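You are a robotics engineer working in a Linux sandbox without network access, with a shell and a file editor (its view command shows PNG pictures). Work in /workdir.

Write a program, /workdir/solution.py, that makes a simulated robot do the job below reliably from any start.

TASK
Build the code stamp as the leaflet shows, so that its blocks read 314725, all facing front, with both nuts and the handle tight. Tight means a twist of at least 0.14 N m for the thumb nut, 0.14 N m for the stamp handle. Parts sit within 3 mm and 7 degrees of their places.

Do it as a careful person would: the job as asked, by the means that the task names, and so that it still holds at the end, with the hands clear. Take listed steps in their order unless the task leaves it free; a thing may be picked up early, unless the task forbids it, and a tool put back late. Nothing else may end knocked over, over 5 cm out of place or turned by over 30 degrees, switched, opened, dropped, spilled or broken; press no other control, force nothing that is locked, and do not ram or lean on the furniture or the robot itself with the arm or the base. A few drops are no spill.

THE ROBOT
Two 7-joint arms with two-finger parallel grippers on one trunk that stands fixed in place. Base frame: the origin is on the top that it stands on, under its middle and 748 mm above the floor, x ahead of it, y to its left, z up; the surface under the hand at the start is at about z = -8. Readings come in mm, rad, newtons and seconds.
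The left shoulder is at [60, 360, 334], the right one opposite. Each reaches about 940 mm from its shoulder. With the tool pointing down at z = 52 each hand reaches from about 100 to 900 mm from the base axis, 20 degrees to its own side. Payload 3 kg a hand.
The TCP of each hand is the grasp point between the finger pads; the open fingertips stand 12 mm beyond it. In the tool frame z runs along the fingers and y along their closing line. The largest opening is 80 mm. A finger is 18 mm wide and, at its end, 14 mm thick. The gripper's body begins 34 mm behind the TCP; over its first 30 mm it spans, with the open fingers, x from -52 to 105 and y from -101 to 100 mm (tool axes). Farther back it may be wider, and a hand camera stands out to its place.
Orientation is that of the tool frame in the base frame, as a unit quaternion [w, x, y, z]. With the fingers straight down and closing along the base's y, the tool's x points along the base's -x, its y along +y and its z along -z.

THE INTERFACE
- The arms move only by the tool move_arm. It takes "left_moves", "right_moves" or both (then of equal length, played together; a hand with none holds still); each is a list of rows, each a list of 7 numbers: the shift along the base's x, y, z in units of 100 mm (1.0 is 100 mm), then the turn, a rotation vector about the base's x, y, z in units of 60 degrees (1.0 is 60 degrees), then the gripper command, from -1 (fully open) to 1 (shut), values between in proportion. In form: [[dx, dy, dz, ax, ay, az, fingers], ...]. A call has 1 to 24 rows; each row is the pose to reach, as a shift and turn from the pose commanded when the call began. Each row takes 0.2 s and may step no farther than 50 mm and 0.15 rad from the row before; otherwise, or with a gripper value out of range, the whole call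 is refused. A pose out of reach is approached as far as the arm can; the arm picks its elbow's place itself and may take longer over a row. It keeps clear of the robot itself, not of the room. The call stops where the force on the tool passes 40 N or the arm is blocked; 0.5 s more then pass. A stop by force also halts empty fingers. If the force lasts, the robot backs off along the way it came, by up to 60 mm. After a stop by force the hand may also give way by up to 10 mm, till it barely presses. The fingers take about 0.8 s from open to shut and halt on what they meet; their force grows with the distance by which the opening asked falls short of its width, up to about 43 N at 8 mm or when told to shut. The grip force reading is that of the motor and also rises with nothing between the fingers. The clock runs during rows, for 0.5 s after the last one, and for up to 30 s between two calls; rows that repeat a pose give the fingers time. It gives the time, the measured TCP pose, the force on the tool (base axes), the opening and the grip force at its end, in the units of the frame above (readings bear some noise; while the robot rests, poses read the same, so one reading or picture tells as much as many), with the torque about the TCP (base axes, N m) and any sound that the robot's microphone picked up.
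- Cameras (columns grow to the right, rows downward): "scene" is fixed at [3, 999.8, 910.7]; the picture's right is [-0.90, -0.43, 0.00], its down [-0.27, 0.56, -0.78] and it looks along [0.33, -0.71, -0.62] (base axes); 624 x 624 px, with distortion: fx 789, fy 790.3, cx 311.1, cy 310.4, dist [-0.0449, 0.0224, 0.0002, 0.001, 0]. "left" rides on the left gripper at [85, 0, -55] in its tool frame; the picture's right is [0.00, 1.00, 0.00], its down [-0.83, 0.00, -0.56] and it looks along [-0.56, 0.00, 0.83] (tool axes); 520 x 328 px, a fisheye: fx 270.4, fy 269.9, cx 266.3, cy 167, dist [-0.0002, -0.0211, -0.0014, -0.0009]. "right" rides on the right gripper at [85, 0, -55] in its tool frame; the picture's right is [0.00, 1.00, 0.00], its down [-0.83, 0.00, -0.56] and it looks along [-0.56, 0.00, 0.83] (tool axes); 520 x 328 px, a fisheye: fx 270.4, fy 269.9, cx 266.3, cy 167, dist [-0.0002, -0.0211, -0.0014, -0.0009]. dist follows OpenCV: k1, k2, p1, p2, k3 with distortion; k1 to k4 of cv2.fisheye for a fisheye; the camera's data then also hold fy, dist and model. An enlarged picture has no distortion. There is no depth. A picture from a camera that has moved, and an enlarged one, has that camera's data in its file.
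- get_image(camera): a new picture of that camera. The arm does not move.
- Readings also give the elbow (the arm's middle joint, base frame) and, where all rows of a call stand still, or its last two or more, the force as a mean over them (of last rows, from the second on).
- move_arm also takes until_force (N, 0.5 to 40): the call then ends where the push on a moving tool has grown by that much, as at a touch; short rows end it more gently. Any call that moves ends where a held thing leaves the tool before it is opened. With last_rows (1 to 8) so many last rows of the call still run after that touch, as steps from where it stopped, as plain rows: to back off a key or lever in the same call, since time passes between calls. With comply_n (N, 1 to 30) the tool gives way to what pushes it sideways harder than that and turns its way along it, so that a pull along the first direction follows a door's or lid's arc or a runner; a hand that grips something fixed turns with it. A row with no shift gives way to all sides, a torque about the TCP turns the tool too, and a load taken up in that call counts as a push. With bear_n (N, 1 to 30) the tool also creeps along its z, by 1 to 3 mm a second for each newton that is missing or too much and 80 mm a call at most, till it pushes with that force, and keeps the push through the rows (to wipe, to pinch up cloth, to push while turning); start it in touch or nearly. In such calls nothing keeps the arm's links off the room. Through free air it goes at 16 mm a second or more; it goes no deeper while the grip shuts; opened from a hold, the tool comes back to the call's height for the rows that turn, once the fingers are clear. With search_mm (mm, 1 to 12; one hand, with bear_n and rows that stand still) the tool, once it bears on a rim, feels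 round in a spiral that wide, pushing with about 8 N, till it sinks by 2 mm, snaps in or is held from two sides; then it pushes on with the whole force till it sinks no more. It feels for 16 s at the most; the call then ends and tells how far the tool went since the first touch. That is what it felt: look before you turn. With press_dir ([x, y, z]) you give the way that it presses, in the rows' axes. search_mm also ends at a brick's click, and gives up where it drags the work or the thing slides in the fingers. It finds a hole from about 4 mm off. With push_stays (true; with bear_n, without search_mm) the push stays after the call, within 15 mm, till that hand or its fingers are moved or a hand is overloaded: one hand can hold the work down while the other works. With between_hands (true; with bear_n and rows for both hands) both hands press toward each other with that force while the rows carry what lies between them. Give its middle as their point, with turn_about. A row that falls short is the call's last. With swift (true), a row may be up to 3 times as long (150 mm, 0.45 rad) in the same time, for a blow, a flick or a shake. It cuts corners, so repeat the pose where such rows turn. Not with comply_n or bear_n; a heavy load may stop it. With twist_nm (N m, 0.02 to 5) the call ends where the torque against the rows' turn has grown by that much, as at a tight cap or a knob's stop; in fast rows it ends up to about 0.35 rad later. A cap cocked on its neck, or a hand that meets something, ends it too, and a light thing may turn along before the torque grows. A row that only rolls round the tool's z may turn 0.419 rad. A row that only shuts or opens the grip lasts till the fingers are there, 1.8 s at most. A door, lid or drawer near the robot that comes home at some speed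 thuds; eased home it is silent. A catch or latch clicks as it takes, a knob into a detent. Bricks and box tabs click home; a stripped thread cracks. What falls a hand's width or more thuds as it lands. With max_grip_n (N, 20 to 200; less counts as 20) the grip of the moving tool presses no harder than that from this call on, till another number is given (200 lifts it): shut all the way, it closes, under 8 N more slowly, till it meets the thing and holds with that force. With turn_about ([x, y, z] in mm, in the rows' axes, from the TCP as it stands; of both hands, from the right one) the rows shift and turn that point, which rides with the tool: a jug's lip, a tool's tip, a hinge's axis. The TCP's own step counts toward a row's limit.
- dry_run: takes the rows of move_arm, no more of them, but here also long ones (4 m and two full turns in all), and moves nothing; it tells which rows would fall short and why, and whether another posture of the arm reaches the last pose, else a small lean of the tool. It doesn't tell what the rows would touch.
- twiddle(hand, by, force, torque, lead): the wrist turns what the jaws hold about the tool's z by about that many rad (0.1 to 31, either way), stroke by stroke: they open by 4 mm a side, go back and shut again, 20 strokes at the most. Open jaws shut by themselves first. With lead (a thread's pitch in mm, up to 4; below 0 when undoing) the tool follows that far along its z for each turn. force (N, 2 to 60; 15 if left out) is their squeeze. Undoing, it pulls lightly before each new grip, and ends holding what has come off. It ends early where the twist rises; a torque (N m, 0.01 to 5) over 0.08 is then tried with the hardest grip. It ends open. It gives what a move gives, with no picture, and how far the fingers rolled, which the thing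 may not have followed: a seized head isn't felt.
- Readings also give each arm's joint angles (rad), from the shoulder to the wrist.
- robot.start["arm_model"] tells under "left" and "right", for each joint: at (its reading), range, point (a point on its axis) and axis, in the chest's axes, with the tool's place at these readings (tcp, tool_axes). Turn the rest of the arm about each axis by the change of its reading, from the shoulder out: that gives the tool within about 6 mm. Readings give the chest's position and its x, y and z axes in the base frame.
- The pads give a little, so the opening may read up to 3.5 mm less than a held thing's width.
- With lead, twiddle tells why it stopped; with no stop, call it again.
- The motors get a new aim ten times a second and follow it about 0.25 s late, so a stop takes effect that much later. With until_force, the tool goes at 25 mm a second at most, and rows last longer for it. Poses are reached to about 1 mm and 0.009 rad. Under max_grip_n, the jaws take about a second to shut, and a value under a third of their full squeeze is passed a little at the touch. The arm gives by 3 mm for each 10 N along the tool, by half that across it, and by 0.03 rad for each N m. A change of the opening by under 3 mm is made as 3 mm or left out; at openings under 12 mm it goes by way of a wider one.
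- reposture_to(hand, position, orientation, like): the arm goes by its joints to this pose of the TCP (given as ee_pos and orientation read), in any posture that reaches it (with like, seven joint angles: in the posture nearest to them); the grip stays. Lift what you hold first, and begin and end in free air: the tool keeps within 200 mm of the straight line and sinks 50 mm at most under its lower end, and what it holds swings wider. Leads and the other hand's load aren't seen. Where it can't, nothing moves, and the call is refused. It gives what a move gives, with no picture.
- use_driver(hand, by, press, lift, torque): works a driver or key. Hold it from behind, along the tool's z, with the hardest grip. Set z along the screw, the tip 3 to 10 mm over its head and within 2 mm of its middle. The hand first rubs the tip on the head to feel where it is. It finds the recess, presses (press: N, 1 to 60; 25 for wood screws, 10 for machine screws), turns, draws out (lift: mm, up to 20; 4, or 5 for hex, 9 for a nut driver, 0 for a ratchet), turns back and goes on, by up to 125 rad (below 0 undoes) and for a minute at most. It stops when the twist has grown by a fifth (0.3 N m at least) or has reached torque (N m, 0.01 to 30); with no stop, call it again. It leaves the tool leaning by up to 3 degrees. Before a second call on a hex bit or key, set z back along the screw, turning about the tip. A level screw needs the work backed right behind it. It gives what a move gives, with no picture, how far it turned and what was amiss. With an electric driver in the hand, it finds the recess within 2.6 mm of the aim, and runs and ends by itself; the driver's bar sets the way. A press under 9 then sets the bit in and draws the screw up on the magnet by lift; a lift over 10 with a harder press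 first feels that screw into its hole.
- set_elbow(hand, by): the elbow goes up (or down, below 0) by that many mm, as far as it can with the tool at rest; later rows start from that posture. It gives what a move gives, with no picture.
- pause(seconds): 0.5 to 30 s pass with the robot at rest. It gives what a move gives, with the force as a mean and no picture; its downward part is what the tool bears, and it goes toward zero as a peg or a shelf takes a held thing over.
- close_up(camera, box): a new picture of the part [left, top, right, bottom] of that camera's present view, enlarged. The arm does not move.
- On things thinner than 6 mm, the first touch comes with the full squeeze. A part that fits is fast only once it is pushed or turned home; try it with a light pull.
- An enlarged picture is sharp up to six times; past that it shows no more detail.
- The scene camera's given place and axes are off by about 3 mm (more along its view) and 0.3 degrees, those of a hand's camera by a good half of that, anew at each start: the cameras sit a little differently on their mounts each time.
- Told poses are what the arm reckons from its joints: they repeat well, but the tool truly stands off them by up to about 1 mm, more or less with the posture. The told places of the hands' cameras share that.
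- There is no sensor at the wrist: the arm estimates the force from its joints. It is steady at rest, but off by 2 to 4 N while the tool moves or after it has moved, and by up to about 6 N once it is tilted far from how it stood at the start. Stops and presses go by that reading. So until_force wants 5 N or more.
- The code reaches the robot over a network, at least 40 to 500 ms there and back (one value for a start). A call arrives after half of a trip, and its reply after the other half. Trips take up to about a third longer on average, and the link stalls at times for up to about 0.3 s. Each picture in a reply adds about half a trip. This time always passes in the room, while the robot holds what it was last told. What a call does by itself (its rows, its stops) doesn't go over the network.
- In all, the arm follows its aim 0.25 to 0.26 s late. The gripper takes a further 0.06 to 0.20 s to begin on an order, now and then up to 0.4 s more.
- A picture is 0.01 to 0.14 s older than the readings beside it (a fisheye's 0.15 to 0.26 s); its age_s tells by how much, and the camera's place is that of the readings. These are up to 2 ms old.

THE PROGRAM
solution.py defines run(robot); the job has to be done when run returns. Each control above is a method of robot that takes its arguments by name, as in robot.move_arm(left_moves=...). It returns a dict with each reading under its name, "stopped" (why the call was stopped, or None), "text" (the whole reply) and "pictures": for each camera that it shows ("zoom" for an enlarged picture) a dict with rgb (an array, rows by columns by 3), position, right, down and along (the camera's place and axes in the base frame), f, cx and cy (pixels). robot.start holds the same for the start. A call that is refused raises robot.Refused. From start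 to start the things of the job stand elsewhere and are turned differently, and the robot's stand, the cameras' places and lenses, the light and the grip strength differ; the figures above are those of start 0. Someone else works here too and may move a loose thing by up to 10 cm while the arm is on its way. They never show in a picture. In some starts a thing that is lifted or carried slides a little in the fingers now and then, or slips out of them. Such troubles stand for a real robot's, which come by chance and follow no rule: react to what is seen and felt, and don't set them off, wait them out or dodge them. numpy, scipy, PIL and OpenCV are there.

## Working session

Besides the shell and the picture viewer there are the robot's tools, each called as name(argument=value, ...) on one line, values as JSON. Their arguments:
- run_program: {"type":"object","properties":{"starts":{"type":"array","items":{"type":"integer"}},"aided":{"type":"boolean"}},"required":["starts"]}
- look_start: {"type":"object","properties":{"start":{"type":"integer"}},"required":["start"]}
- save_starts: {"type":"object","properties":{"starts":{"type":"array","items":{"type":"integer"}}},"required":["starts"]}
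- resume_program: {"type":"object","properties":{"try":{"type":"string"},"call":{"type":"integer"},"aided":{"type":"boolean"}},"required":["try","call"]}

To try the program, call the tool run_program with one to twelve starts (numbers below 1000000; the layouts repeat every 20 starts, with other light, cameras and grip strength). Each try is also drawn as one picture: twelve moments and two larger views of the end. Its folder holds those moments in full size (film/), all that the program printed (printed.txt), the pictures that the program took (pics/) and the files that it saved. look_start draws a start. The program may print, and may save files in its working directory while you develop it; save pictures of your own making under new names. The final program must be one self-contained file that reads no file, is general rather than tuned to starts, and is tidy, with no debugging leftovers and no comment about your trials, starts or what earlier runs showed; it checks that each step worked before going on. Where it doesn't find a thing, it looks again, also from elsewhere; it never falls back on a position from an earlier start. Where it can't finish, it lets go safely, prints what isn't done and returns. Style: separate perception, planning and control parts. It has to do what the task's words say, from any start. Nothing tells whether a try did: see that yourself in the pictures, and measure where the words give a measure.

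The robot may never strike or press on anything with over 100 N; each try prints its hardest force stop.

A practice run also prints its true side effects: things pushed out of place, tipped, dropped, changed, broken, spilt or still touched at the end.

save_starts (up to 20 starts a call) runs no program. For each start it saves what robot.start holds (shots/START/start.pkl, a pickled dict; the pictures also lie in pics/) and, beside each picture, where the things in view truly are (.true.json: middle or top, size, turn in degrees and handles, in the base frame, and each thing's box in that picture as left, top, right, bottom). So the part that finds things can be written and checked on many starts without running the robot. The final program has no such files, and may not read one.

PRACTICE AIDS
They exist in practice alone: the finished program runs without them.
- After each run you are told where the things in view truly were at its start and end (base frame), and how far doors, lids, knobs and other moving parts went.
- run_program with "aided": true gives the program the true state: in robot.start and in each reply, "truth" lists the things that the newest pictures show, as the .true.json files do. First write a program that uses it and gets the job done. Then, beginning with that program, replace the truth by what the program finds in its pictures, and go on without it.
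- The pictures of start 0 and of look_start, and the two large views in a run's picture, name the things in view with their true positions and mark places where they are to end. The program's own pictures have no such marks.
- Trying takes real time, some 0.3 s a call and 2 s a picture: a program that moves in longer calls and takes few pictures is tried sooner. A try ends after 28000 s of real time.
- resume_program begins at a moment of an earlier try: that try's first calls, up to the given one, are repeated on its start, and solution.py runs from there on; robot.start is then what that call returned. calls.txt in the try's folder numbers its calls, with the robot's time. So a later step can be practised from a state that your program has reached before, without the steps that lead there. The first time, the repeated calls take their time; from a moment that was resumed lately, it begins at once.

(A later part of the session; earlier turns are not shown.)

```bash
cd /workdir && cat src/40_planning.py src/50_control.py
```

```text
# ----------------------------------------------------------------------------
# Planning
# ----------------------------------------------------------------------------

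def tool_axes(yaw, lean=0.0):
    """Fingers down, camera looking along `yaw`; a positive lean lifts the camera's side."""
    return turn("z", yaw) @ turn("y", lean) @ DOWN


def split_axes(R):
    """A tool orientation as its yaw and its lean (a rotation vector in the yawed axes)."""
    lean = swing(-UP, R[:, 2]) if R[2, 2] > -1 + 1e-10 else np.eye(3)
    yawed = lean.T @ R @ DOWN
    return heading(yawed[:, 0]), yawed.T @ to_rotvec(lean)


def easy_yaw(arm, pose):
    """The yaw that puts the last joint in the middle of its range, at the place of a pose."""
    return heading(pose([0, 0, -WRIST]) - arm.shoulder) + 45 * arm.sense


def sweep(arm, start, end):
    """Waypoints from one pose to another: round the shoulder, and within the wrist's range."""
    ends = []
    for pose, roll in ((start, arm.roll if start.gap_to(arm.aim)[1] < 1 else 0), (end, 0)):
        reach = pose.p - arm.shoulder
        yaw, lean = split_axes(pose.R)
        easy = easy_yaw(arm, pose) + roll
        ends.append([np.hypot(*reach[:2]), heading(reach), pose.p[2], easy + wrap(yaw - easy), *lean])
    ends = np.array(ends)
    count = 1 + int(max(start.gap_to(end)[0] / 70, start.gap_to(end)[1] / 30, np.ptp(ends[:, 3]) / 30))
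    return [Pose(turn("z", yaw) @ from_rotvec(lean) @ DOWN,
                 arm.shoulder + turn("z", azimuth) @ [radius, 0, 0]).at_height(z)
            for radius, azimuth, z, yaw, *lean in np.linspace(*ends, count + 1)[1:]]


def paced(waypoints, step):
    """Rows along the waypoints, at most `step` mm apart, that start and end gently."""
    moves = [a.step_to(b) for a, b in pairwise(waypoints)]
    lengths = [max(np.linalg.norm(m[:3]) / step, np.linalg.norm(m[3:]) / 0.135, 1e-6) for m in moves]
    marks = np.r_[0, np.cumsum(lengths)]
    speeds = np.r_[0.3, 0.7, np.ones(max(0, int(np.ceil(marks[-1] - 2)))), 0.7, 0.3]
    rows = []
    for done in np.cumsum(speeds) / speeds.sum() * marks[-1]:
        k = min(np.searchsorted(marks, done, "right") - 1, len(moves) - 1)
        rows.append(waypoints[k].nudged(moves[k] * (done - marks[k]) / lengths[k]))
    return rows


def arm_points(arm, tool):
    """Points on the wrist and the lower forearm for a pose of the tool, with the elbow up."""
    flange = wrist = tool([0, 0, -WRIST])
    for _ in range(3):
        span = np.clip(np.linalg.norm(wrist - arm.shoulder), 100, UPPER_ARM + FOREARM - 1)
        along = unit(wrist - arm.shoulder)
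        foot = (span ** 2 + UPPER_ARM ** 2 - FOREARM ** 2) / (2 * span)
        elbow = arm.shoulder + foot * along + np.sqrt(UPPER_ARM ** 2 - foot ** 2) * unit(UP - along[2] * along)
        forearm = unit(elbow - wrist)
        axis = unit(np.cross(forearm, tool.R[:, 2]))
        wrist = flange + 88 * np.cross(tool.R[:, 2], axis)
    centres = [wrist + side * axis + up * forearm for side, up in
               ((-10, 0), (30, 0), (75, 0), (65, 60), (45, 120), (10, 180), (0, 240))]
    return (np.array([*centres, (wrist + flange) / 2])[:, None] + 60 * LOWER_BALL).reshape(-1, 3)


class Terrain:
    """A height map of the bench and the parts on it; and columns (place, radius) to keep out of."""

    HALF = 700

    def __init__(self, frame, things, columns):
        self.frame, self.columns, self.grown = frame, columns, {}
        hulls = [frame.local(pose(hull)) for pose, shape in things for hull in shape.hulls]
        self.heights = np.full((2 * self.HALF, 2 * self.HALF), TABLE_Z, np.float32)
        for hull in sorted(hulls, key=lambda hull: hull[:, 2].max()):
            outline = cv2.convexHull(np.int32(np.round(hull[:, :2]) + self.HALF))
            cv2.fillConvexPoly(self.heights, outline, float(hull[:, 2].max()))

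    def room(self, points, margin):
        """How far points are above all that lies within `margin` mm of them."""
        if margin not in self.grown:
            self.grown[margin] = cv2.dilate(self.heights, disc(margin))
        local = self.frame.local(points)
        cells = np.clip(np.round(local[:, :2]).astype(int) + self.HALF, 0, 2 * self.HALF - 1)
        return (local[:, 2] - self.grown[margin][cells[:, 1], cells[:, 0]]).min()

    def slack(self, arm, tool, opening, margin):
        """How far the robot could sink from a pose before it comes too close to something."""
        hand = tool(HAND_POINTS)
        if any(np.linalg.norm((hand - place)[:, :2], axis=1).min() < radius for place, radius in self.columns):
            return -np.inf
        return min(self.room(tool(finger_points(opening)), margin) - 1.0,
                   self.room(hand, margin + 3) - 3.0,
                   self.room(arm_points(arm, tool), 12) - 5.0)


def clear_of(frame, tool, load=()):
    """The pose, raised if need be so that hand and load pass over anything loose on the board."""
    lowest = frame.local(tool(np.vstack([HAND_POINTS, finger_points(80), *load])))[:, 2].min()
    return tool.raised(max(0.0, CLEAR_Z - lowest))


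def routes(arm, terrain, start, end, load=()):
    """Lists of waypoints up from one pose, over the bench and down to another.

    The first goes directly; the second turns the hand over the frame, where there is most room.
    """
    def over_frame(pose):
        swung = heading(terrain.frame.p - arm.shoulder) - heading(pose.p - arm.shoulder)
        return Pose(turn("z", swung) @ pose.R, terrain.frame.p).at_height(pose.p[2])

    first, last = (clear_of(terrain.frame, pose, load) for pose in (start, end))
    steep = []
    for stops in ([first, last], [first, over_frame(first), over_frame(last), last]):
        path = [clear_of(terrain.frame, pose, load) for a, b in pairwise(stops) for pose in sweep(arm, a, b)]
        lifts = [max(0.0, -terrain.slack(arm, pose, 80, 12), *(10 - terrain.room(pose(points), 15) for points in load))
                 for pose in path]
        if max(lifts) < 150:
            steep.append([first, *(pose.raised(lift) for pose, lift in zip(path, lifts)), end])
        if max(lifts) < 40:
            yield steep.pop()
    yield from steep


def hardship(arm, tool):
    """How near a pose brings the wrist to the ends of the arm's reach or to the other arm's base."""
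    flange = tool([0, 0, -WRIST])[:2]
    outward = flange - arm.shoulder[:2]
    reach = np.linalg.norm(outward)
    room = min(np.linalg.norm(flange - back * outward / reach - arm.shoulder[:2] * [1, -1]) for back in (0, 88))
    excess = np.maximum([reach - 750, 330 - reach, 250 - room], 0) / 35
    return np.inf if excess.max() > 2.3 else excess @ excess


def strain(arm, tool):
    """How awkward a pose is for an arm; infinite where it can't be taken."""
    roll = abs(wrap(split_axes(tool.R)[0] - easy_yaw(arm, tool)))
    lean = angle_between(tool.R[:, 2], -UP)
    return np.inf if roll > 158 or lean > 68 else (roll / 110) ** 2 + (lean / 50) ** 2 + hardship(arm, tool)


def viewpoints(arm, terrain, target, stances, skew):
    """Poses of the tool for a look at a target, the easiest first, all turned by `skew` degrees.

    A stance is the camera's distance, its slant from the vertical and the tool's lean.
    """
    poses = []
    for (distance, slant, lean), aside in product(stances, (0, 50, 25, -25, 75, 100, -50, 130, -80, 155, 180)):
        yaw = heading(target - arm.shoulder) + arm.sense * aside + skew
        R = tool_axes(yaw, lean)
        eye = target + turn("z", yaw) @ turn("y", -slant) @ (UP * distance)
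        pose = clear_of(terrain.frame, Pose(R, eye - R @ arm.mount.p))
        if hardship(arm, pose) < np.inf and terrain.slack(arm, pose, 80, 6) > 0:
            poses.append(pose)
    return sorted(poses, key=lambda pose: round(hardship(arm, pose)))


def way_out(tool):
    """The steepest direction in which the fingers can leave a part without touching it."""
    return unit(UP - tool.R[2, 1] * tool.R[:, 1])


@dataclass
class Grip:
    """A way to hold a part: the tool's pose in the part's frame."""

    tool: Pose
    width: float
    cost: float

    @property
    def opening(self):
        return self.width + 12

    @property
    def slanted(self):
        return self.tool.tilt < 175


@dataclass
class Transfer:
    """A part is taken by a grip and put in a pose: its place in the stamp, or one on the board."""

    grip: Grip
    target: Pose
    final: bool
    cost: float


def free_grips(arm, terrain, part, slants, margin):
    """The grips that the hand has room for on a part as it lies, the best first."""
    kind, found = part.kind, []
    for (angle, width), slant, (rank, (height, depth)) in product(kind.sides, slants, enumerate(kind.holds)):
        R = tool_axes(angle - 90, slant)
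        grip = Grip(Pose(R, UP * height - depth * R[:, 2]), width, rank + (width < kind.sides[0][1]))
        tool = part.pose @ grip.tool
        grip.cost += strain(arm, tool) + (tool.R[2, 1] / 0.1) ** 2
        if grip.cost < 40 and terrain.slack(arm, tool, grip.opening, margin) > 0:
            found.append(grip)
    return sorted(found, key=lambda grip: grip.cost)


def final_transfers(arm, terrain, part, goal, margin):
    """Ways to take a part straight to its place."""
    transfers = []
    targets = [goal @ Pose(turn("z", spin)) for spin in part.kind.spins[::2 if part.kind.pitch else 1]]
    for grip in free_grips(arm, terrain, part, (0, 15, -15, 25, -25), margin)[:80]:
        if grip.width == part.kind.sides[0][1]:
            costs = [strain(arm, target @ grip.tool) + grip.slanted / 2 for target in targets]
            for k in np.argsort(costs)[:3]:
                if costs[k] < np.inf and all(terrain.slack(arm, targets[k] @ grip.tool, gap, 1) > 0
                                             for gap in (grip.width, grip.opening)):
                    transfers.append(Transfer(grip, targets[k], True, grip.cost + costs[k]))
    return transfers


def clearings(terrain, kind):
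    """Spots on the bare board with room for a part and the fingers round it."""
    patch = Box([-max(45, kind.shape.radius + 15), -45, 0], [max(45, kind.shape.radius + 15), 45, 0]).surface(5.0)
    spots = [np.array([x, y, BOARD_Z]) for x, y in product(range(-180, 181, 60), (75, 110, -75))]
    return [terrain.frame(spot) for spot in spots if terrain.room(terrain.frame(patch + spot), 1) > -1]


def set_downs(arm, terrain, kind, grip, margin):
    """Ways to let a held part go on the board: upright if that can be done, else on its side."""
    held, frame, spots = grip.tool.inverse(), terrain.frame, clearings(terrain, kind)
    level = frame([0, 0, BOARD_Z])[2]
    for (face, up), ease in product(enumerate(kind.rests[:3]), {0, kind.topple / 2, kind.topple}):
        tip = to_rotvec(swing(DOWN @ held.R @ unit(up), UP))
        leaning = from_rotvec(tip - unit(tip) * min(np.radians(ease), np.linalg.norm(tip))) @ DOWN
        if angle_between(leaning[:, 2], -UP) > 68 or (face and ease):
            continue
        R = leaning @ held.R
        pose = Pose(R, UP * resting_height(kind.shape, R) - R @ kind.shape.middle)
        tool = pose @ grip.tool
        drop = max(0, 1.5 - tool(finger_points(grip.opening))[:, 2].min(), 3.5 - tool(HAND_POINTS)[:, 2].min())
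        if drop > kind.topple / 7:
            continue
        transfers = []
        for spot, yaw in product(spots, range(0, 360, 20)):
            target = Pose(turn("z", yaw), [*spot[:2], level + drop]) @ pose
            askew = 0 if kind.pitch else abs(wrap(target.yaw - frame.yaw)) / 90
            cost = strain(arm, target @ grip.tool) + 20 * (face > 0) + ease / 20 + askew + (spot[0] < frame.p[0])
            transfers.append(Transfer(grip, target, False, grip.cost + cost))
        for transfer in sorted(transfers, key=lambda transfer: transfer.cost)[:30]:
            if transfer.cost < np.inf and terrain.slack(arm, transfer.target @ grip.tool, grip.opening, margin) > 0:
                yield transfer


def relocations(arm, terrain, part, margin):
    """Ways to move a part to a clearing, standing it up if it has fallen over."""
    transfers = []
    for grip in free_grips(arm, terrain, part, range(-165, 181, 5), margin)[:60]:
        transfers += islice(set_downs(arm, terrain, part.kind, grip, margin), 4)
    return transfers


# ----------------------------------------------------------------------------
# Control
# ----------------------------------------------------------------------------

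class Setback(Exception):
    """A step didn't work out; it may be tried again."""


class Defeat(Exception):
    """The job can't be finished."""


class Link:
    """The robot and its newest readings."""

    def __init__(self, robot):
        self.robot, self.reading = robot, robot.start

    def call(self, control, **arguments):
        try:
            reply = getattr(self.robot, control)(**arguments)
        except self.robot.Refused as refusal:
            raise Setback(f"{control} was refused: {refusal}") from refusal
        if "left_ee_pos" in reply:
            self.reading = reply
        return reply


class Arm:
    """One arm with its gripper and camera. Keeps track of the pose last commanded."""

    def __init__(self, link, side):
        self.link, self.side = link, side
        self.sense = -1 if side == "left" else 1
        start = link.robot.start
        self.model = start["arm_model"][side]
        self.shoulder = np.array(start["chest position"]) + self.model["point"][0]
        self.rest = Pose(tool_axes(0), [400, -390 * self.sense, 620])
        self.lens = start["pictures"][side]
        self.mount = self.pose.inverse() @ camera_pose(self.lens)
        self.correction, self.white = Pose(), np.ones(3)
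        self.aim, self.aim_checks = self.pose, 3
        self.opening = 80.0

    def read(self, name):
        return np.array(self.link.reading[f"{self.side}_{name}"], float)

    @property
    def pose(self):
        w, x, y, z = self.read("orientation")
        return Pose(Rotation.from_quat([x, y, z, w]).as_matrix(), self.read("ee_pos"))

    @property
    def gap(self):
        return float(self.read("finger_gap"))

    @property
    def force(self):
        return self.read("ft_force")

    @property
    def roll(self):
        """How far (degrees of yaw) the last joint is from the middle of its range."""
        return -self.sense * np.degrees(self.read("joint angles")[6] - np.mean(self.model["range"][6]))

    def rows(self, poses):
        steps = [self.aim.step_to(pose) / np.repeat([100, np.pi / 3], 3) for pose in poses]
        return {f"{self.side}_moves": [[*map(float, step), 1 - self.opening / 40] for step in steps]}

    def lose_aim(self):
        self.aim, self.aim_checks = self.pose, 0

    def follow(self, poses, **options):
        """Goes through the poses, one row each; gives the reason for a stop, or None."""
        for first in range(0, len(poses), 20):
            batch = poses[first:first + 20]
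            stopped = self.link.call("move_arm", **self.rows(batch), **options)["stopped"]
            distance, angle = batch[-1].gap_to(self.pose)
            if stopped or "bear_n" in options or distance > 8 or angle > 3:
                self.lose_aim()
                return stopped or (None if "bear_n" in options else "fell short")
            self.aim = batch[-1]
            if not options:
                self.aim_checks += 1
                self.aim = self.aim.nudged(self.aim.step_to(self.pose) / min(self.aim_checks, 6))
        return None

    def move(self, *waypoints, step=40.0):
        """Moves through free air."""
        stopped = self.follow(paced([self.aim, *waypoints], step))
        if stopped:
            raise Setback(f"the {self.side} arm was stopped: {stopped}")

    def feel(self, target, force, step):
        """Creeps towards a pose until something is touched; gives how far short it stopped."""
        move = self.aim.step_to(target)
        count = 1 + int(np.linalg.norm(move[:3]) / step)
        self.follow([self.aim.nudged(move * (k + 1) / count) for k in range(count)], until_force=force)
        return self.pose.gap_to(target)[0]

    def reaches(self, waypoints):
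        thinned = waypoints[::-1 - len(waypoints) // 24][::-1]
        return "fall short" not in self.link.call("dry_run", **self.rows(thinned))["text"]

    def raise_elbow(self):
        """Brings the elbow back over the line from shoulder to wrist, from which it drifts at work."""
        self.link.call("set_elbow", hand=self.side, by=200.0)
        self.lose_aim()

    def set_opening(self, opening):
        self.opening = float(np.clip(opening, 0, 80))
        self.link.call("move_arm", **self.rows([self.aim]))

    def twiddle(self, turns, pitch, **options):
        """Screws what is between the fingers; gives the turns made and the reason for a stop."""
        reply = self.link.call("twiddle", hand=self.side, by=float(2 * np.pi * turns), lead=pitch, **options)
        self.lose_aim()
        self.opening = self.gap
        return reply["fingers rolled"] / (2 * np.pi), reply["stopped"]

    def turn_against(self, torque):
        """Turns the hand slowly clockwise, up to a torque; gives whether that was reached."""
        poses = [self.aim @ Pose(turn("z", degrees)) for degrees in range(3, 55, 3)]
        return "torque grew" in (self.follow(poses, twist_nm=torque) or "")

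    def holds(self, width):
        return self.opening == 0 and width - 4 < self.gap < width + 3

    def look(self, points):
        """An enlarged picture of the given points, taken at rest."""
        self.link.call("pause", seconds=0.5)
        local = (self.pose @ self.mount).local(points)
        radial = np.linalg.norm(local[:, :2], axis=1, keepdims=True)
        pixels = self.lens["f"] * np.arctan2(radial, local[:, 2:]) * local[:, :2] / np.maximum(radial, 1e-6)
        pixels += [self.lens["cx"], self.lens["cy"]]
        size = np.array(self.lens["rgb"].shape[1::-1])
        low = np.clip(pixels.min(0), 0, size - 80)
        high = np.clip(pixels.max(0), low + 30, size)
        data = self.link.call("close_up", camera=self.side, box=[*map(int, low), *map(int, high)])
        data = data["pictures"]["zoom"]
        return Picture(data, camera_pose(data) @ self.correction, self.pose, self.gap, self.white)
```

```bash
cd /workdir && cat src/60_job.py
```

```text
# ----------------------------------------------------------------------------
# The job
# ----------------------------------------------------------------------------

ATTEMPTS = 10
SEATED = 2.0    # the most that a part in its place may seem to stand too high

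# Torques (N m) as the wrist estimates them: well over the 0.14 asked for, as that estimate is rough.
SEATING_TORQUE, FINAL_TORQUE = 0.26, 0.42

# The plate overhangs the blocks, so one nut screwed home alone levers it off the other post.
# Screwed parts are first run down to this height over their seats, and tightened afterwards.
SLACK = 0.8

# Camera stances (distance, slant, lean) for wide and for close pictures.
WIDE = [(330, 30, 0), (330, 15, 15), (330, 42, -12), (400, 42, -12)]
CLOSE = [(150, 28, 0), (175, 40, -8), (210, 48, -15), (190, 10, 20)]

# The middles of the stretches of board that one wide picture covers, in the frame's axes.
TILES = [(x, y) for y in (0, 120, -110) for x in (0, -240, 240)]


def surround(shape, pose, margin=12.0):
    """Points that enclose a shape with some room to spare."""
    return pose(shape.middle + (shape.corners - shape.middle) * (1 + margin / shape.radius))


class Cell:
    """The robot at the bench: moves one arm at a time over it and keeps the bench's map true."""

    def __init__(self, robot):
        link = Link(robot)
        self.arms = [Arm(link, "left"), Arm(link, "right")]
        self.arm, self.bench = self.arms[1], None
        self.load = None        # the part in the fingers and the grip on it
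        self.last_seen = None   # where the part in hand went missing
        self.shunned = None     # an arm that couldn't get at it
        self.rng = np.random.default_rng(0)     # so that a second attempt differs from the first

    def terrain(self, but=()):
        frame = self.bench.frame
        columns = [(arm.shoulder, 100) for arm in self.arms] + [(np.zeros(3), 75)]
        return Terrain(frame, [(frame, BENCH), *self.bench.things(but)], columns)

    def load_points(self):
        return [self.load[1].tool.local(self.load[0].shape.corners)] if self.load else []

    def way(self, pose, terrain, after=()):
        """Waypoints to a pose, following on those given, that the arm can take; or None."""
        arm = self.arm
        paths = routes(arm, terrain, after[-1] if after else arm.aim, pose, self.load_points())
        return next((path for path in paths if arm.reaches([*after, *path])), None)

    def go(self, pose):
        """Moves to a pose: over the bench once that is known, and straight and high up before."""
        arm = self.arm
        path = self.way(pose, self.terrain()) if self.bench else [arm.aim.at_height(max(arm.aim.p[2], 320)), pose]
        if path is None:
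            raise Setback("there is no clear way for the arm")
        arm.move(*path, step=25.0 if self.load else 40.0)

    def use(self, arm):
        """Parks the arm at work and takes the other."""
        if arm is not self.arm:
            self.go(self.arm.rest)
            self.arm.raise_elbow()
            self.arm = arm

    def find_frame(self):
        """The frame's rough pose, from above the space in front of the robot."""
        arm = self.arm
        arm.set_opening(80)
        for x, y in ((300, 0), (300, 120), (300, -120), (400, 0), (220, 0)):
            centre, above = np.array([x, y, 25.0]), Pose(tool_axes(0), [max(x - 50, 250), y, 320])
            self.go(above)
            frame = find_frame(arm.look(centre + [[-130, -230, 0], [-130, 230, 0], [160, 0, 0]]), centre)
            if frame is not None:
                return frame
        raise Setback("the stamp frame wasn't found")

    def calibrate(self):
        """Finds how the camera sits on the hand: from four sides of the frame, and by a touch."""
        arm, frame = self.arm, self.bench.frame
        arm.correction, pictures = Pose(), []
        arm.set_opening(80)
        for yaw in (0, 60, 120, 180):
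            self.go(Pose(tool_axes(frame.yaw + 90 + arm.sense * yaw), frame([0, 0, 85])))
            pictures.append(arm.look(np.vstack([frame(FRAME.corners), arm.pose([[0, 55, -12], [0, -55, -12]])])))
        frame, support, mount = fit(FRAME, frame, pictures, stiffness(3, (0.3, 0.3, 1)), 6, calibrate=True)
        if support < PLAUSIBLE:
            raise Setback("the stamp frame isn't seen clearly")
        arm.white = board_white(pictures[0], frame)

        arm.set_opening(0)
        top = Pose(tool_axes(frame.yaw + 90 + arm.sense * 90), frame([0, 0, FINGER_TIP]))
        self.go(top.raised(10))
        if arm.feel(top.raised(-6), force=7, step=0.8) < 1:
            raise Setback("the stamp frame wasn't felt")
        error = arm.pose.p[2] - top.p[2]
        arm.move(top.raised(80))
        arm.set_opening(80)
        arm.correction = mount @ Pose(p=(arm.mount @ mount).R.T @ [0, 0, -error])
        self.bench.frame = frame.raised(error)

    def view(self, target, points, stances, unlike=()):
        """A picture of the points round a target, from another side than the pictures `unlike`."""
        arm, terrain = self.arm, self.terrain()
        others = [(pose, shape) for pose, shape in self.bench.things() if shape.distance(pose.local(target)) > 3]

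        def hidden(pose):
            sight = unit(pose(arm.mount.p) - target)
            return any(shape.blocks(place.local([target]), sight[None] @ place.R)[0] for place, shape in others)

        def fresh(pose):
            return all(angle_between(pose(arm.mount.p) - target, seen.camera.p - target) > 17 for seen in unlike)

        poses = viewpoints(arm, terrain, target, stances, self.rng.uniform(-10, 10))
        for pose in islice(filter(fresh, sorted(poses, key=hidden)), 24):
            if path := self.way(pose, terrain):
                arm.move(*path)
                return arm.look(points)
        self.shunned = arm
        raise Setback(f"the {arm.side} camera can't get a view")

    def survey(self, x, y, unlike=()):
        """Looks for parts on a stretch of the board; gives the picture."""
        frame = self.bench.frame
        self.arm.set_opening(80)
        tile = Box([x - 150, y - 125, BOARD_Z], [x + 150, y + 125, 20])
        picture = self.view(frame([x, y, BOARD_Z]), frame(tile.hulls[0]), WIDE, unlike)
        self.bench.survey(picture)
        return picture

    def inspect(self, part):
        """Measures a part that has been sighted; gives whether it is really there."""
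        bench, near = self.bench, part.middle
        points = np.vstack([surround(part.shape, part.pose, 22), near + 34 * LOWER_BALL, near + 28 * UP])
        stances = [(distance + 40 * (part.kind is PLATES), *angles) for distance, *angles in CLOSE]
        pictures = [self.view(near, points, stances)]
        pictures.append(self.view(near, points, stances, pictures))
        pose, quality = measure(part, pictures, part.pose, bench.level, bench.things(but=[part]))
        if part.digit and pose.tilt < 30:
            digit, forward, score = max((read_block(picture, pose) for picture in pictures), key=lambda read: read[2])
            quality *= digit == part.digit and score > 0.7
            pose = pose @ Pose(turn("z", 0 if forward else 180))
        if quality < PLAUSIBLE:
            bench.forget(part)
            return False
        bench.pin(part, pose)
        return True

    def arm_for(self, place):
        """The arm at work if it reaches a place with ease, else the one that is farther from it."""
        def distance(arm):
            return np.linalg.norm((place - arm.shoulder)[:2])

        arms = [arm for arm in self.arms if arm is not self.shunned]
        if self.arm in arms and 400 < distance(self.arm) < 820:
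            return self.arm
        return max(arms, key=lambda arm: min(distance(arm), 1250 - distance(arm)))

    def follow_up(self, part):
        """Inspects the sightings of a part until one proves true."""
        while part.pose is not None:
            self.use(self.arm_for(part.middle))
            if self.inspect(part):
                return True
        return False

    def find(self, part):
        """Finds and measures a part: outwards from where it was last seen, then from other sides."""
        frame = self.bench.frame
        near = np.clip(frame.local(self.last_seen)[:2], [-300, -100], [300, 120])
        seen = {tile: [] for tile in sorted([tuple(near), *TILES], key=lambda tile: np.linalg.norm(tile - near))}
        tiles = list(seen) * 2
        while not self.follow_up(part):
            if not tiles:
                raise Defeat(f"the {part.name} wasn't found")
            tile = tiles.pop(0)
            self.use(self.arm_for(frame([*tile, 0])))
            seen[tile].append(self.survey(*tile, seen[tile]))


class Assembly(Cell):
    """Puts the stamp together, part by part."""

    def __init__(self, robot):
        super().__init__(robot)
        self.tight = set()

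    def prepare(self):
        self.use(self.arms[0])
        self.bench = Bench(self.find_frame())
        for arm, stretches in zip(self.arms, ((240,), (0, -240))):
            self.use(arm)
            self.calibrate()
            for x in stretches:
                self.survey(x, 0)
        return True

    def goal(self, part):
        """Where a part belongs; the handle goes by the plate's stud."""
        if part.kind is HANDLES:
            return Pose(self.bench.frame.R, self.plate.pose.p)
        return self.bench.frame @ part.place

    @property
    def plate(self):
        return next(part for part in self.bench.parts if part.kind is PLATES)

    def first_reachable(self, transfers, part):
        """The cheapest transfer, give or take a little, that the arm can carry out."""
        arm, terrain = self.arm, self.terrain(but=[part])
        transfers = sorted(transfers, key=lambda transfer: transfer.cost + self.rng.uniform(0, 0.3))
        picks, places = {}, 0
        for transfer in transfers:
            pick = arm.aim if self.load else part.pose @ transfer.grip.tool
            attitude = pick.R.tobytes()
            if attitude not in picks and len(picks) < 12:
                picks[attitude] = self.way(pick, terrain)
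            if picks.get(attitude) and places < 12:
                places += 1
                if self.way(transfer.target @ transfer.grip.tool, terrain, picks[attitude]):
                    return transfer
        return None

    def plan(self, part):
        """Straight to the part's place if there is a way, else to a clearing first."""
        arm, terrain = self.arm, self.terrain(but=[part])
        for final, margin in ((True, 6), (True, 3), (False, 6), (False, 3), (True, 1), (False, 1)):
            if final:
                transfers = final_transfers(arm, terrain, part, self.goal(part), margin)
            else:
                transfers = relocations(arm, terrain, part, margin)
            transfer = self.first_reachable(transfers if not final or part.pose.tilt < 25 else [], part)
            if transfer:
                self.shunned = None
                return transfer
        self.shunned = arm
        raise Setback(f"the {arm.side} hand finds no way to move it")

    def reach_round(self, part, grip):
        """Brings the open fingers round a part, after a last look at it."""
        arm = self.arm
        arm.set_opening(grip.opening)
        tool = part.pose @ grip.tool
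        self.go(clear_of(self.bench.frame, tool.shifted(30 * way_out(tool))))
        picture = arm.look(surround(part.shape, part.pose))
        pose, quality = remeasure(part, picture, part.pose, self.bench.things(but=[part]))
        if quality < PLAUSIBLE or part.pose.gap_to(pose)[0] > 2.5:
            raise Setback("it isn't where it was")
        tool = tool.shifted((pose.p - part.pose.p) / 2)
        arm.follow(paced([arm.aim, tool.shifted(30 * way_out(tool)), tool], 8), until_force=8)
        if arm.pose.gap_to(tool)[0] > 2.5:
            raise Setback("the fingers met something on the way down")

    def pick(self, part, grip):
        arm = self.arm
        self.reach_round(part, grip)
        self.load = part, Grip(part.pose.inverse() @ arm.pose, grip.width, 0)
        arm.set_opening(0)
        self.bench.forget(part)
        self.check_hold()
        arm.move(arm.aim.raised(12), step=3)

    def check_hold(self):
        if not self.arm.holds(self.load[1].width):
            raise Setback("it isn't between the fingers")

    def measure_load(self):
        """Looks how the part sits in the fingers now."""
        part, grip = self.load
        self.check_hold()
        picture = self.arm.look(surround(part.shape, (self.arm.pose @ grip.tool.inverse()).raised(-4), 16))
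        held, quality = measure_held(part, picture, grip.tool.inverse(), self.bench.things(but=[part]))
        if quality < PLAUSIBLE:
            raise Setback("it doesn't sit in the fingers as it should")
        grip.tool = held.inverse()

    def measure_seat(self):
        """Looks again at what the held part goes onto: the frame, or the plate on it."""
        arm, bench, (part, grip) = self.arm, self.bench, self.load
        shape, pose = (PLATE, self.plate.pose) if part.kind is HANDLES else (FRAME, bench.frame)
        hiders = [thing for thing in bench.things() if thing[1] is not shape]
        hiders.append((arm.pose @ grip.tool.inverse(), part.shape))
        picture = arm.look(pose(shape.corners))
        found, support, _ = fit(shape, pose, [picture], stiffness((2, 2, 0.2), (0.05, 0.05, 0.5)), 3, None, hiders)
        if support < 0.3:
            raise Setback("the frame isn't where it was")
        if shape is PLATE:
            self.plate.place = bench.frame.inverse() @ found
        else:
            bench.frame = found
        bench.settle()

    def let_go(self):
        arm, (part, grip) = self.arm, self.load
        self.bench.pin(part, arm.pose @ grip.tool.inverse())
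        arm.set_opening(grip.opening)
        self.load = None

    def back_off(self):
        arm = self.arm
        above = clear_of(self.bench.frame, arm.aim)
        if above.p[2] > arm.aim.p[2] + 1:
            free = arm.aim.shifted(25 * way_out(arm.aim))
            arm.move(free, clear_of(self.bench.frame, free), step=15)

    def set_down(self, target):
        """Lowers the held part onto the board; with more room if it isn't seen how it is held."""
        arm, grip, doubt = self.arm, self.load[1], 1
        self.go((target @ grip.tool).raised(30))
        try:
            self.measure_load()
        except Setback:
            self.check_hold()
            doubt = 8
        tool = target @ grip.tool
        arm.move(tool.raised(6 + 2 * doubt), step=8)
        arm.feel(tool.raised(-doubt), force=6, step=1.5)
        self.let_go()
        self.back_off()

    def insert(self, target):
        """Lowers the held part into its place; feels round a little if it lands on a rim."""
        arm, (part, grip) = self.arm, self.load
        spin = self.goal(part).inverse() @ target
        entry = part.kind.entry
        beside = (target @ grip.tool).shifted(45 * self.bench.frame.R[:, 1])
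        self.go(clear_of(self.bench.frame, beside, self.load_points()))
        self.measure_seat()
        self.go((self.goal(part) @ spin @ grip.tool).raised(entry + 8))
        for offset in ((0, 0), (0, 0), (0.9, 0), (-0.9, 0), (0, 0.9), (0, -0.9)):
            self.measure_load()
            tool = self.goal(part) @ Pose(p=[*offset, 0]) @ spin @ grip.tool
            arm.move(tool.raised(entry + 2), step=2)
            short = arm.feel(tool.raised(-2), force=6, step=1.1) - 2
            self.check_hold()
            if short < (entry - 1.5 if part.kind.pitch else 1.5):
                return self.let_go()
            arm.move(arm.aim.at_height(tool.p[2] + entry + 8), step=4)
        raise Setback("it doesn't go into its place")

    def thread_height(self, part):
        """How high a screwed part still stands over its seat, from a look between the fingers."""
        goal = self.goal(part)
        guess = Pose(part.pose.R, goal.p).at_height(part.pose.p[2])
        picture = self.arm.look(surround(part.shape, guess))
        pose, quality = measure_on_axis(part, picture, guess, self.bench.things(but=[part]))
        if quality < PLAUSIBLE:
            raise Setback("it isn't seen on its thread")
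        self.bench.pin(part, pose)
        return pose.p[2] - goal.p[2]

    def run_down(self, part):
        """Screws the part between the open fingers down until it nearly touches the plate."""
        pitch, stopped = part.kind.pitch, None
        for _ in range(8):
            height = self.thread_height(part)
            if height < (SEATED if stopped else SLACK + 0.4):
                return
            if stopped:
                raise Setback(f"it doesn't run down its thread: {stopped}")
            turns, stopped = self.arm.twiddle(min((height - SLACK) / pitch, 2.4), pitch, torque=SEATING_TORQUE)
            self.bench.pin(part, part.pose.raised(-turns * pitch))
        raise Setback("it doesn't follow its thread")

    def tighten(self, part):
        """Turns a screwed part until it is felt to seat, nips it up and looks that it is home."""
        self.use(self.arm_for(part.middle))
        self.regrip(part)
        arm, start, opening = self.arm, self.arm.aim, self.arm.opening
        for attempt in range(4):
            if attempt or part not in self.tight:
                arm.twiddle(1.4, part.kind.pitch, torque=SEATING_TORQUE)
                arm.move(*sweep(arm, arm.aim, start))
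            arm.set_opening(0)
            seated = arm.turn_against(SEATING_TORQUE)
            arm.turn_against(FINAL_TORQUE)
            arm.set_opening(opening)
            if seated:
                break
        else:
            raise Setback("it doesn't come tight")
        if self.thread_height(part) > SEATED:
            raise Setback("it jams short of its seat")
        self.back_off()
        self.tight.add(part)
        return True

    def regrip(self, part):
        """Brings the open fingers round a part that sits on its thread."""
        terrain, upright = self.terrain([part]), Pose(self.bench.frame.R, part.pose.p)
        part.pose = upright
        for grip in free_grips(self.arm, terrain, part, [0], 1)[:8]:
            if self.way(upright @ grip.tool, terrain):
                return self.reach_round(part, grip)
        raise Setback("the hand can't get at it")

    def sits(self, part, pose, high=SEATED):
        """Whether a pose is the part's place, or at most `high` mm above it."""
        goal = self.goal(part)
        spins = [goal @ Pose(turn("z", spin)) for spin in part.kind.spins]
        angle = pose.tilt if part.kind.pitch else min(spin.gap_to(pose)[1] for spin in spins)
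        return np.linalg.norm((pose.p - goal.p)[:2]) < 2.2 and -2 < pose.p[2] - goal.p[2] < high and angle < 6

    def confirm(self, part):
        picture = self.arm.look(surround(part.shape, part.pose))
        pose, quality = remeasure(part, picture, part.pose, self.bench.things(but=[part]))
        if quality < PLAUSIBLE or not self.sits(part, pose):
            raise Setback("it isn't seen in its place")
        self.bench.fix(part, pose)

    def put_aside(self):
        """Sets the held part down on the board: in good order, or else just as it is held."""
        arm, (part, grip), terrain = self.arm, self.load, self.terrain()
        arm.move(clear_of(self.bench.frame, arm.aim, self.load_points()), step=10)
        transfer = self.first_reachable(islice(set_downs(arm, terrain, part.kind, grip, 3), 40), part)
        held = arm.aim @ grip.tool.inverse()
        spot = min(clearings(terrain, part.kind), key=lambda spot: np.linalg.norm(spot - held.p), default=None)
        if spot is None:
            raise Defeat(f"there is no room to put the {part.name} down")
        lowest = np.vstack([held(part.shape.corners), arm.aim(finger_points(grip.opening))])[:, 2].min()
        self.set_down(transfer.target if transfer else Pose(held.R, spot).raised(held.p[2] - lowest))

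    def recover(self):
        """Gets the hand empty and clear of the work after a setback."""
        arm = self.arm
        for _ in range(4):
            try:
                arm.lose_aim()
                if self.load and arm.holds(self.load[1].width):
                    self.put_aside()
                elif self.load:
                    arm.set_opening(max(arm.gap, self.load[1].width) + 8)
                    self.load = None
                return self.back_off()
            except Setback as setback:
                print(f"While clearing the hand: {setback}")
        raise Defeat(f"the {arm.side} hand can't get clear")

    def install(self, part):
        """Takes a part one step nearer to its place; gives whether it has got there."""
        threaded = part.kind.pitch > 0
        self.find(part)
        if self.sits(part, part.pose, part.kind.entry if threaded else SEATED):
            if not threaded:
                self.bench.fix(part, part.pose)
                return True
            self.regrip(part)
        else:
            transfer = self.plan(part)
            self.pick(part, transfer.grip)
            if not transfer.final:
                self.set_down(transfer.target)
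                return False
            self.insert(transfer.target)
            if threaded and transfer.grip.slanted:
                self.back_off()
                self.regrip(part)
        if threaded:
            self.run_down(part)
        self.back_off()
        self.confirm(part)
        return True

    def persist(self, step, *parts):
        """Repeats a step until it has worked."""
        title = " ".join([step.__name__, *(f"the {part.name}" for part in parts)])
        self.last_seen, self.shunned = self.arm.pose.p, None
        for _ in range(ATTEMPTS):
            try:
                if step(*parts):
                    return
            except (Setback, ValueError, cv2.error) as setback:
                print(f"Trying to {title}: {setback}")
                self.last_seen = self.arm.pose.p
                if self.bench:
                    self.recover()
        raise Defeat(f"all attempts to {title} failed")

    def build(self):
        self.persist(self.prepare)
        *stack, left_nut, right_nut, handle = self.bench.wanted
        for part in (*stack, left_nut, right_nut):
            self.persist(self.install, part)
        for nut in (right_nut, left_nut, right_nut):
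            self.persist(self.tighten, nut)
        self.persist(self.install, handle)
        self.persist(self.tighten, handle)

    def undone(self):
        """What is still to do, in words."""
        if self.bench is None:
            return ["no part is fitted"]
        return [f"the {part.name} isn't {'tight' if part in self.bench.fitted else 'fitted'}"
                for part in self.bench.wanted if part not in (self.tight if part.kind.pitch else self.bench.fitted)]

    def withdraw(self):
        """Leaves the hands empty and away from the work."""
        if self.load:
            self.arm.feel(self.arm.aim.at_height(self.bench.level), force=6, step=2)
            self.let_go()
        self.go(self.arm.rest)


def run(robot):
    assembly = Assembly(robot)
    for stage in (assembly.build, assembly.withdraw):
        try:
            stage()
        except Exception as reason:
            print(f"Stopped: {reason}.")
    undone = assembly.undone()
    print(f"Not done: {'; '.join(undone)}." if undone else f"The stamp is built and reads {CODE}.")
```

```bash
cd /workdir && cat dev/trace.py dev/kin.py dev/plantest.py dev/t.sh dev/ed.py dev/build.py
```

```text
# dev shim: logs pictures and calls, checkpoints for resume
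import pickle,time,sys,functools,os,traceback
np.set_printoptions(suppress=True,linewidth=200)
LOG=[]; CALLS=[0]; TRACE=open('trace.txt','w'); JOB=[None]
def say(*a):
    print(f"[{CALLS[0]}|{JOB[0].arms[0].link.reading['clock']:.0f}s]",*a,file=TRACE); TRACE.flush()
def show(P,rel=True):
    if rel and JOB[0].bench: P=JOB[0].bench.frame.inverse()@P
    return f"{P.p.round(1)}{Rotation.from_matrix(P.R).as_euler('xyz',degrees=True).round(1)}"
_call=Link.call
def call(self,control,**k):
    CALLS[0]+=1
    r=_call(self,control,**k)
    if control=='twiddle' or (control=='move_arm' and r['stopped'] and 'as was asked' not in r['stopped']) or 'twist_nm' in k:
        say(control,round(k.get('by',0),1),str(r['stopped'])[:85],[l for l in r['text'].split('\n') if not l.startswith(('left_','right_','chest','clock','stopped'))][:4] if control=='twiddle' else '',show(JOB[0].arm.pose) if JOB[0].arm else '',JOB[0].arm and JOB[0].arm.gap)
    if control=='dry_run' and 'fall short' in r['text']: say('  dry',r['text'][28:200].split(';')[0].split('(',1)[-1].replace('the arm ',''))
    odd={a:b for a,b in r.items() if 'times; it has' not in a and 'joints allow' not in a and not a.startswith(('left_','right_','chest','clock','stopped','text','pictures','truth','fingers rolled','strokes'))}
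    if odd and control!='dry_run' and str(sorted(odd)) not in SEEN or 'sound' in str(odd) or 'heard' in str(odd): say('ODD',control,str(odd)[:300]); SEEN.add(str(sorted(odd)))
    if control=='close_up' and TRUTH and r.get('truth'): say('TRUTH',[(t['name'][-6:],t['centre'],t['yaw']) for t in (r['truth']['things'] if isinstance(r['truth'],dict) and 'things' in r['truth'] else r['truth']) if any(w in t['name'] for w in TRUTH)])
    return r
Link.call=call
_look=Arm.look
def look(self,points):
    p=_look(self,points); j=JOB[0]; b=j.bench
    fr=sys._getframe(1)
    while fr and 'part' not in fr.f_locals: fr=fr.f_back
    LOG.append(dict(part=fr and fr.f_locals['part'].name,fitted=b and [q.name for q in b.fitted],tag=sys._getframe(2).f_code.co_name if sys._getframe(1).f_code.co_name=='view' else sys._getframe(1).f_code.co_name,call=CALLS[0],side=self.side,rgb=cv2.imencode('.jpg',p.rgb[...,::-1],[cv2.IMWRITE_JPEG_QUALITY,98,cv2.IMWRITE_JPEG_SAMPLING_FACTOR,cv2.IMWRITE_JPEG_SAMPLING_FACTOR_444])[1],f=p.f,c=p.centre,cam=(p.camera.R,p.camera.p),tool=(p.tool.R,p.tool.p),gap=p.gap,white=p.white,
        frame=b and (b.frame.R,b.frame.p),poses=b and {q.name:(q.pose.R,q.pose.p) for q in b.parts if q.pose is not None},load=j.load and (j.load[0].name,j.load[1].tool.R,j.load[1].tool.p)))
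    return p
Arm.look=look
def wrapf(name,fmt):
    f=globals()[name]
    def g(*a,**k):
        t=time.process_time(); r=f(*a,**k); say(f'  {name}#{len(LOG)-1}',fmt(a,r),f'{time.process_time()-t:.1f}s'); return r
    globals()[name]=g
wrapf('measure',lambda a,r:f"{a[0].name} {show(r[0])} q{r[1]:.2f}")
wrapf('remeasure',lambda a,r:f"{show(r[0])} d{(r[0].p-a[2].p).round(1)} q{r[1]:.2f}")
wrapf('measure_held',lambda a,r:f"d{show(a[2].inverse()@r[0],0)} q{r[1]:.2f} gap{a[1].gap}")
def wrapm(cls,name,fmt):
    f=getattr(cls,name)
    def g(self,*a,**k):
        t=time.process_time(); F=JOB[0].bench and JOB[0].bench.frame; r=f(self,*a,**k); say(f' {name}',fmt(self,a,r,F),f'{time.process_time()-t:.1f}s'); return r
    setattr(cls,name,g)
wrapm(Cell,'calibrate',lambda s,a,r,F:f"{s.arm.side} {show(s.bench.frame,0)} mount{(s.arm.mount.R@s.arm.correction.p).round(2)}")
wrapm(Cell,'survey',lambda s,a,r,F:f"#{len(LOG)-1} {np.round(a[:2])} "+' '.join(f"{p.name[-5:]}{s.bench.frame.local(p.middle).round().astype(int)}t{p.pose.tilt:.0f}" for p in s.bench.loose if p.pose is not None))
wrapm(Assembly,'plan',lambda s,a,r,F:r and f"{s.arm.side} j{s.arm.read('joint angles')[[0,2]].round(1)} final={r.final} cost{r.cost:.1f} w{r.grip.width} pick{np.round(split_axes((a[0].pose@r.grip.tool).R)[0])},{np.degrees(split_axes((a[0].pose@r.grip.tool).R)[1]).round()} place{np.round(split_axes((r.target@r.grip.tool).R)[0])},{np.degrees(split_axes((r.target@r.grip.tool).R)[1]).round()} target{show(r.target)}")
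wrapm(Assembly,'measure_seat',lambda s,a,r,F:f"#{len(LOG)-1} {show(F.inverse()@s.bench.frame,0)}")
wrapm(Arm,'feel',lambda s,a,r,F:f"short {r:.1f} {(s.pose.p-a[0].p).round(1)} F{s.force} gap{s.gap} gf{s.read('finger_force')}")
wrapm(Arm,'raise_elbow',lambda s,a,r,F:f"{s.side} {s.read('joint angles')}")
_recover=Assembly.recover
def recover(self,*a):
    say('SETBACK',sys.exc_info()[1] if sys.exc_info()[0] is Setback else traceback.format_exc().replace('\n','|')[-600:]); NSET[0]+=1
    if NSET[0]>MAXSET: raise SystemExit
    return _recover(self,*a)
Assembly.recover=recover
P2=lambda P:None if P is None else (P.R,P.p)
U2=lambda t:None if t is None else Pose(*t)
def state(j):
    b=j.bench; ix=b.parts.index
    return dict(call=CALLS[0],frame=P2(b.frame),places=[P2(p.place) for p in b.parts],fitted=[ix(p) for p in b.fitted],sight=[(q,ix(p),P2(P)) for q,p,P in b.sightings],arm=j.arms.index(j.arm),
        arms=[dict(mount=P2(a.mount),correction=P2(a.correction),aim=P2(a.aim),white=a.white,opening=a.opening,aim_checks=a.aim_checks) for a in j.arms])
STATES={}
_persist=Assembly.persist; STEP=[0]; SKIP=[0]
def persist(self,step,*parts):
    if not parts: return _persist(self,step)
    part=parts[0]
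    STEP[0]+=1
    if STEP[0]<SKIP[0]: return
    STATES[round(self.arm.link.reading['clock'],1)]=dict(state(self),step=STEP[0]); say('=====',STEP[0],step.__name__,part.name)
    pickle.dump(STATES,open('states.pkl','wb'))
    if STEP[0]==STOP: raise SystemExit
    return _persist(self,step,*parts)
Assembly.persist=persist
wrapf('measure_on_axis',lambda a,r:f"{show(r[0])} q{r[1]:.2f}")
_init=Assembly.__init__
def init(self,robot):
    JOB[0]=self
    if robot.start['clock']>0:
        sts=pickle.load(open(RESUME+'/states.pkl','rb')); k=min(sts,key=lambda t:abs(t-robot.start['clock'])); S=sts[k]
        assert abs(k-robot.start['clock'])<5,(k,robot.start['clock'])
        st=dict(robot.start); st['pictures']=LENS; st['arm_model']={n:{'point':[[60,y,0]],'range':[[-3.64774,2.07694]]*7} for n,y in (('left',360),('right',-360))}
        st.update({a:b for a,b in robot.pause(seconds=.5).items() if a!='pictures'}); robot.start=st; CALLS[0]=S['call']+1
        _init(self,robot); SKIP[0]=S.get('step',len(S['fitted'])+1)
        b=self.bench=Bench(U2(S['frame']))
        for p,P in zip(b.parts,S['places']): p.place=U2(P)
        b.fitted=[b.parts[i] for i in S['fitted']]; b.sightings=[(q,b.parts[i],U2(P)) for q,i,P in S['sight']]; b.settle()
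        self.arm=self.arms[S['arm']]
        for a,d in zip(self.arms,S['arms']):
            for n,v in d.items(): setattr(a,n,U2(v) if isinstance(v,tuple) else v)
        self.prepare=lambda:True
    else:
        _init(self,robot); pickle.dump(robot.start['pictures'],open('lens.pkl','wb'))
Assembly.__init__=init
_build=Assembly.build
def build(self):
    try: _build(self)
    except Exception: say('END',traceback.format_exc()); raise
Assembly.build=build
_run=run
def run(robot):
    global LENS
    if robot.start['clock']>0:
        LENS=pickle.load(open(RESUME+'/lens.pkl','rb')); pickle.dump(LENS,open('lens.pkl','wb'))
    try: _run(robot)
    except SystemExit: print('dev stop')
    except Exception: say(traceback.format_exc()); raise
    finally: pickle.dump(LOG,open('log.pkl','wb'))
SEEN=set(); TRUTH=(); RESUME=None; STOP=None; MAXSET=8; NSET=[0]
import sys,pickle; sys.path.insert(0,'/workdir/dev')
from data import *
MD=pickle.load(open('/workdir/shots/0/start.pkl','rb'))['arm_model']['right']
def fk(q):
    T=Pose()
    for a,p,ax,v in zip(MD['at'],MD['point'],MD['axis'],q):
        R=from_rotvec(unit(ax)*(v-a)); T=T@Pose(R,p-R@np.array(p))
    u,_,vt=np.linalg.svd(np.array(MD['tool_axes']).T)
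    return (T@Pose(u@vt,MD['tcp'])).raised(334)
W=np.r_[[1e-3]*3,[.3]*3]
def ik(T,q,fix=None):
    q=np.array(q,float)
    for _ in range(30):
        P=fk(q); J=np.stack([P.step_to(fk(q+1e-5*e))/1e-5*W for e in np.eye(7)],1)
        if fix is not None: J[:,fix]=0
        d=np.linalg.pinv(J,1e-4)@(P.step_to(T)*W); q+=d*min(1,.3/np.abs(d).max())
        if np.abs(d).max()<1e-5: break
    return q
if __name__=='__main__':
    for r in (300,380,450,520,600,700,780):
        T=Pose(tool_axes(45),[60+r,-360,100]); q0=ik(T,[0,.1,0,2,0,1,0],2); qs=[q0]
        for j3 in np.arange(.1,1.6,.1): q=qs[-1].copy(); q[2]=j3; qs.append(ik(T,q,2))
        o=[]
        for a,b in ((5,0),(10,0),(15,0),(10,5),(15,10)):
            d=fk((qs[a]+qs[b])/2).p-T.p; o.append(f"{a}>{b}:{np.hypot(*d[:2]):.0f},{d[2]:.0f}")
        print(r,q0.round(2),qs[10].round(2)[[0,1,4]],*o)
import sys,time; sys.path.insert(0,'dev')
from layouts import *
class A: 
    def __init__(s,side): s.sense=-1 if side=='left' else 1; s.shoulder=np.array([60,-360*s.sense,334.]); s.side=side
arms=[A('left'),A('right')]
def bench(s):
    F,T=layout(s); b=Bench(F); P={p.name:p for p in b.parts}
    for d,uv in NOM.items(): b.pin(P['block '+d],F@Pose(p=[*uv,-3]))
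    b.pin(P['back plate'],F@Pose(p=[230,50,-1])); b.pin(P['left thumb nut'],F@Pose(p=[160,-42,-11.5])); b.pin(P['right thumb nut'],F@Pose(p=[220,-42,-11.5])); b.pin(P['handle'],F@Pose(p=[295,-42,-19]))
    return b
def one(s):
    b=bench(s); out=[]
    for p in b.wanted:
        arm=arms[p.kind is BLOCKS]
        t=Terrain(b.frame,[(b.frame,BENCH),*b.things([p])],[(a.shoulder,100) for a in arms]+[(np.zeros(3),75)])
        for final,m in ((1,6),(1,3),(0,6),(0,3)):
            tr=final_transfers(arm,t,p,b.frame@p.place,m) if final else relocations(arm,t,p,m)
            if tr: break
        if tr:
            r=min(tr,key=lambda t:t.cost); tool=p.pose@r.grip.tool; sl=np.degrees(split_axes(tool.R)[1][1])
            if sl**2>1 or not final or r.cost>1.5: out.append(f"{p.name[-7:] if p.digit is None else p.digit}:{'F' if final else 'R'}{m} w{r.grip.width} s{sl:.0f} h{hardship(arm,tool):.1f} c{r.cost:.1f}")
        else: out.append(p.name+' NONE')
        b.fix(p,b.frame@p.place)
    return f"{s} "+' | '.join(out)
if __name__=='__main__':
    from multiprocessing import Pool
    for l in Pool(4).map(one,range(20)): print(l)
#!/bin/bash
# usage: t.sh run from to : trace with repeats folded
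W=${W:-170} /workdir/dev/tr.sh "$@" | sed 's/ [0-9.]*s$//; s/the commanded pose is now.*one//; s/row [0-9]*: //' | awk '{k=$0; sub(/^\[[0-9]+\|[0-9]+s\]/,"",k); if(k==p){n++} else {if(n)printf " x%d",n+1; n=0; printf "\n%s",$0}; p=k} END{print ""}'
def sub(f,a,b):
    s=open(f).read(); assert s.count(a)==1,(f,a,s.count(a)); open(f,'w').write(s.replace(a,b))
def between(f,a,b,new):
    "replace from marker a up to (not including) marker b"
    s=open(f).read(); assert s.count(a)==1,(f,a,s.count(a)); i=s.index(a); j=s.index(b,i+1) if b else len(s); open(f,'w').write(s[:i]+new+s[j:])
H,G,M,P,L,C,J=['/workdir/src/'+n+'.py' for n in '00_header 10_geometry 20_models 30_perception 40_planning 50_control 60_job'.split()]
T='/workdir/dev/trace.py'
import glob,sys
s=''.join(open(f).read() for f in sorted(glob.glob('/workdir/src/*.py')))
open('/workdir/dev/lib.py','w').write(s)
for f in sys.argv[1:]: s+='\n\n'+open(f).read()
open('/workdir/solution.py','w').write(s)
compile(s,'solution.py','exec')
print(len(s.splitlines()),'lines')
```

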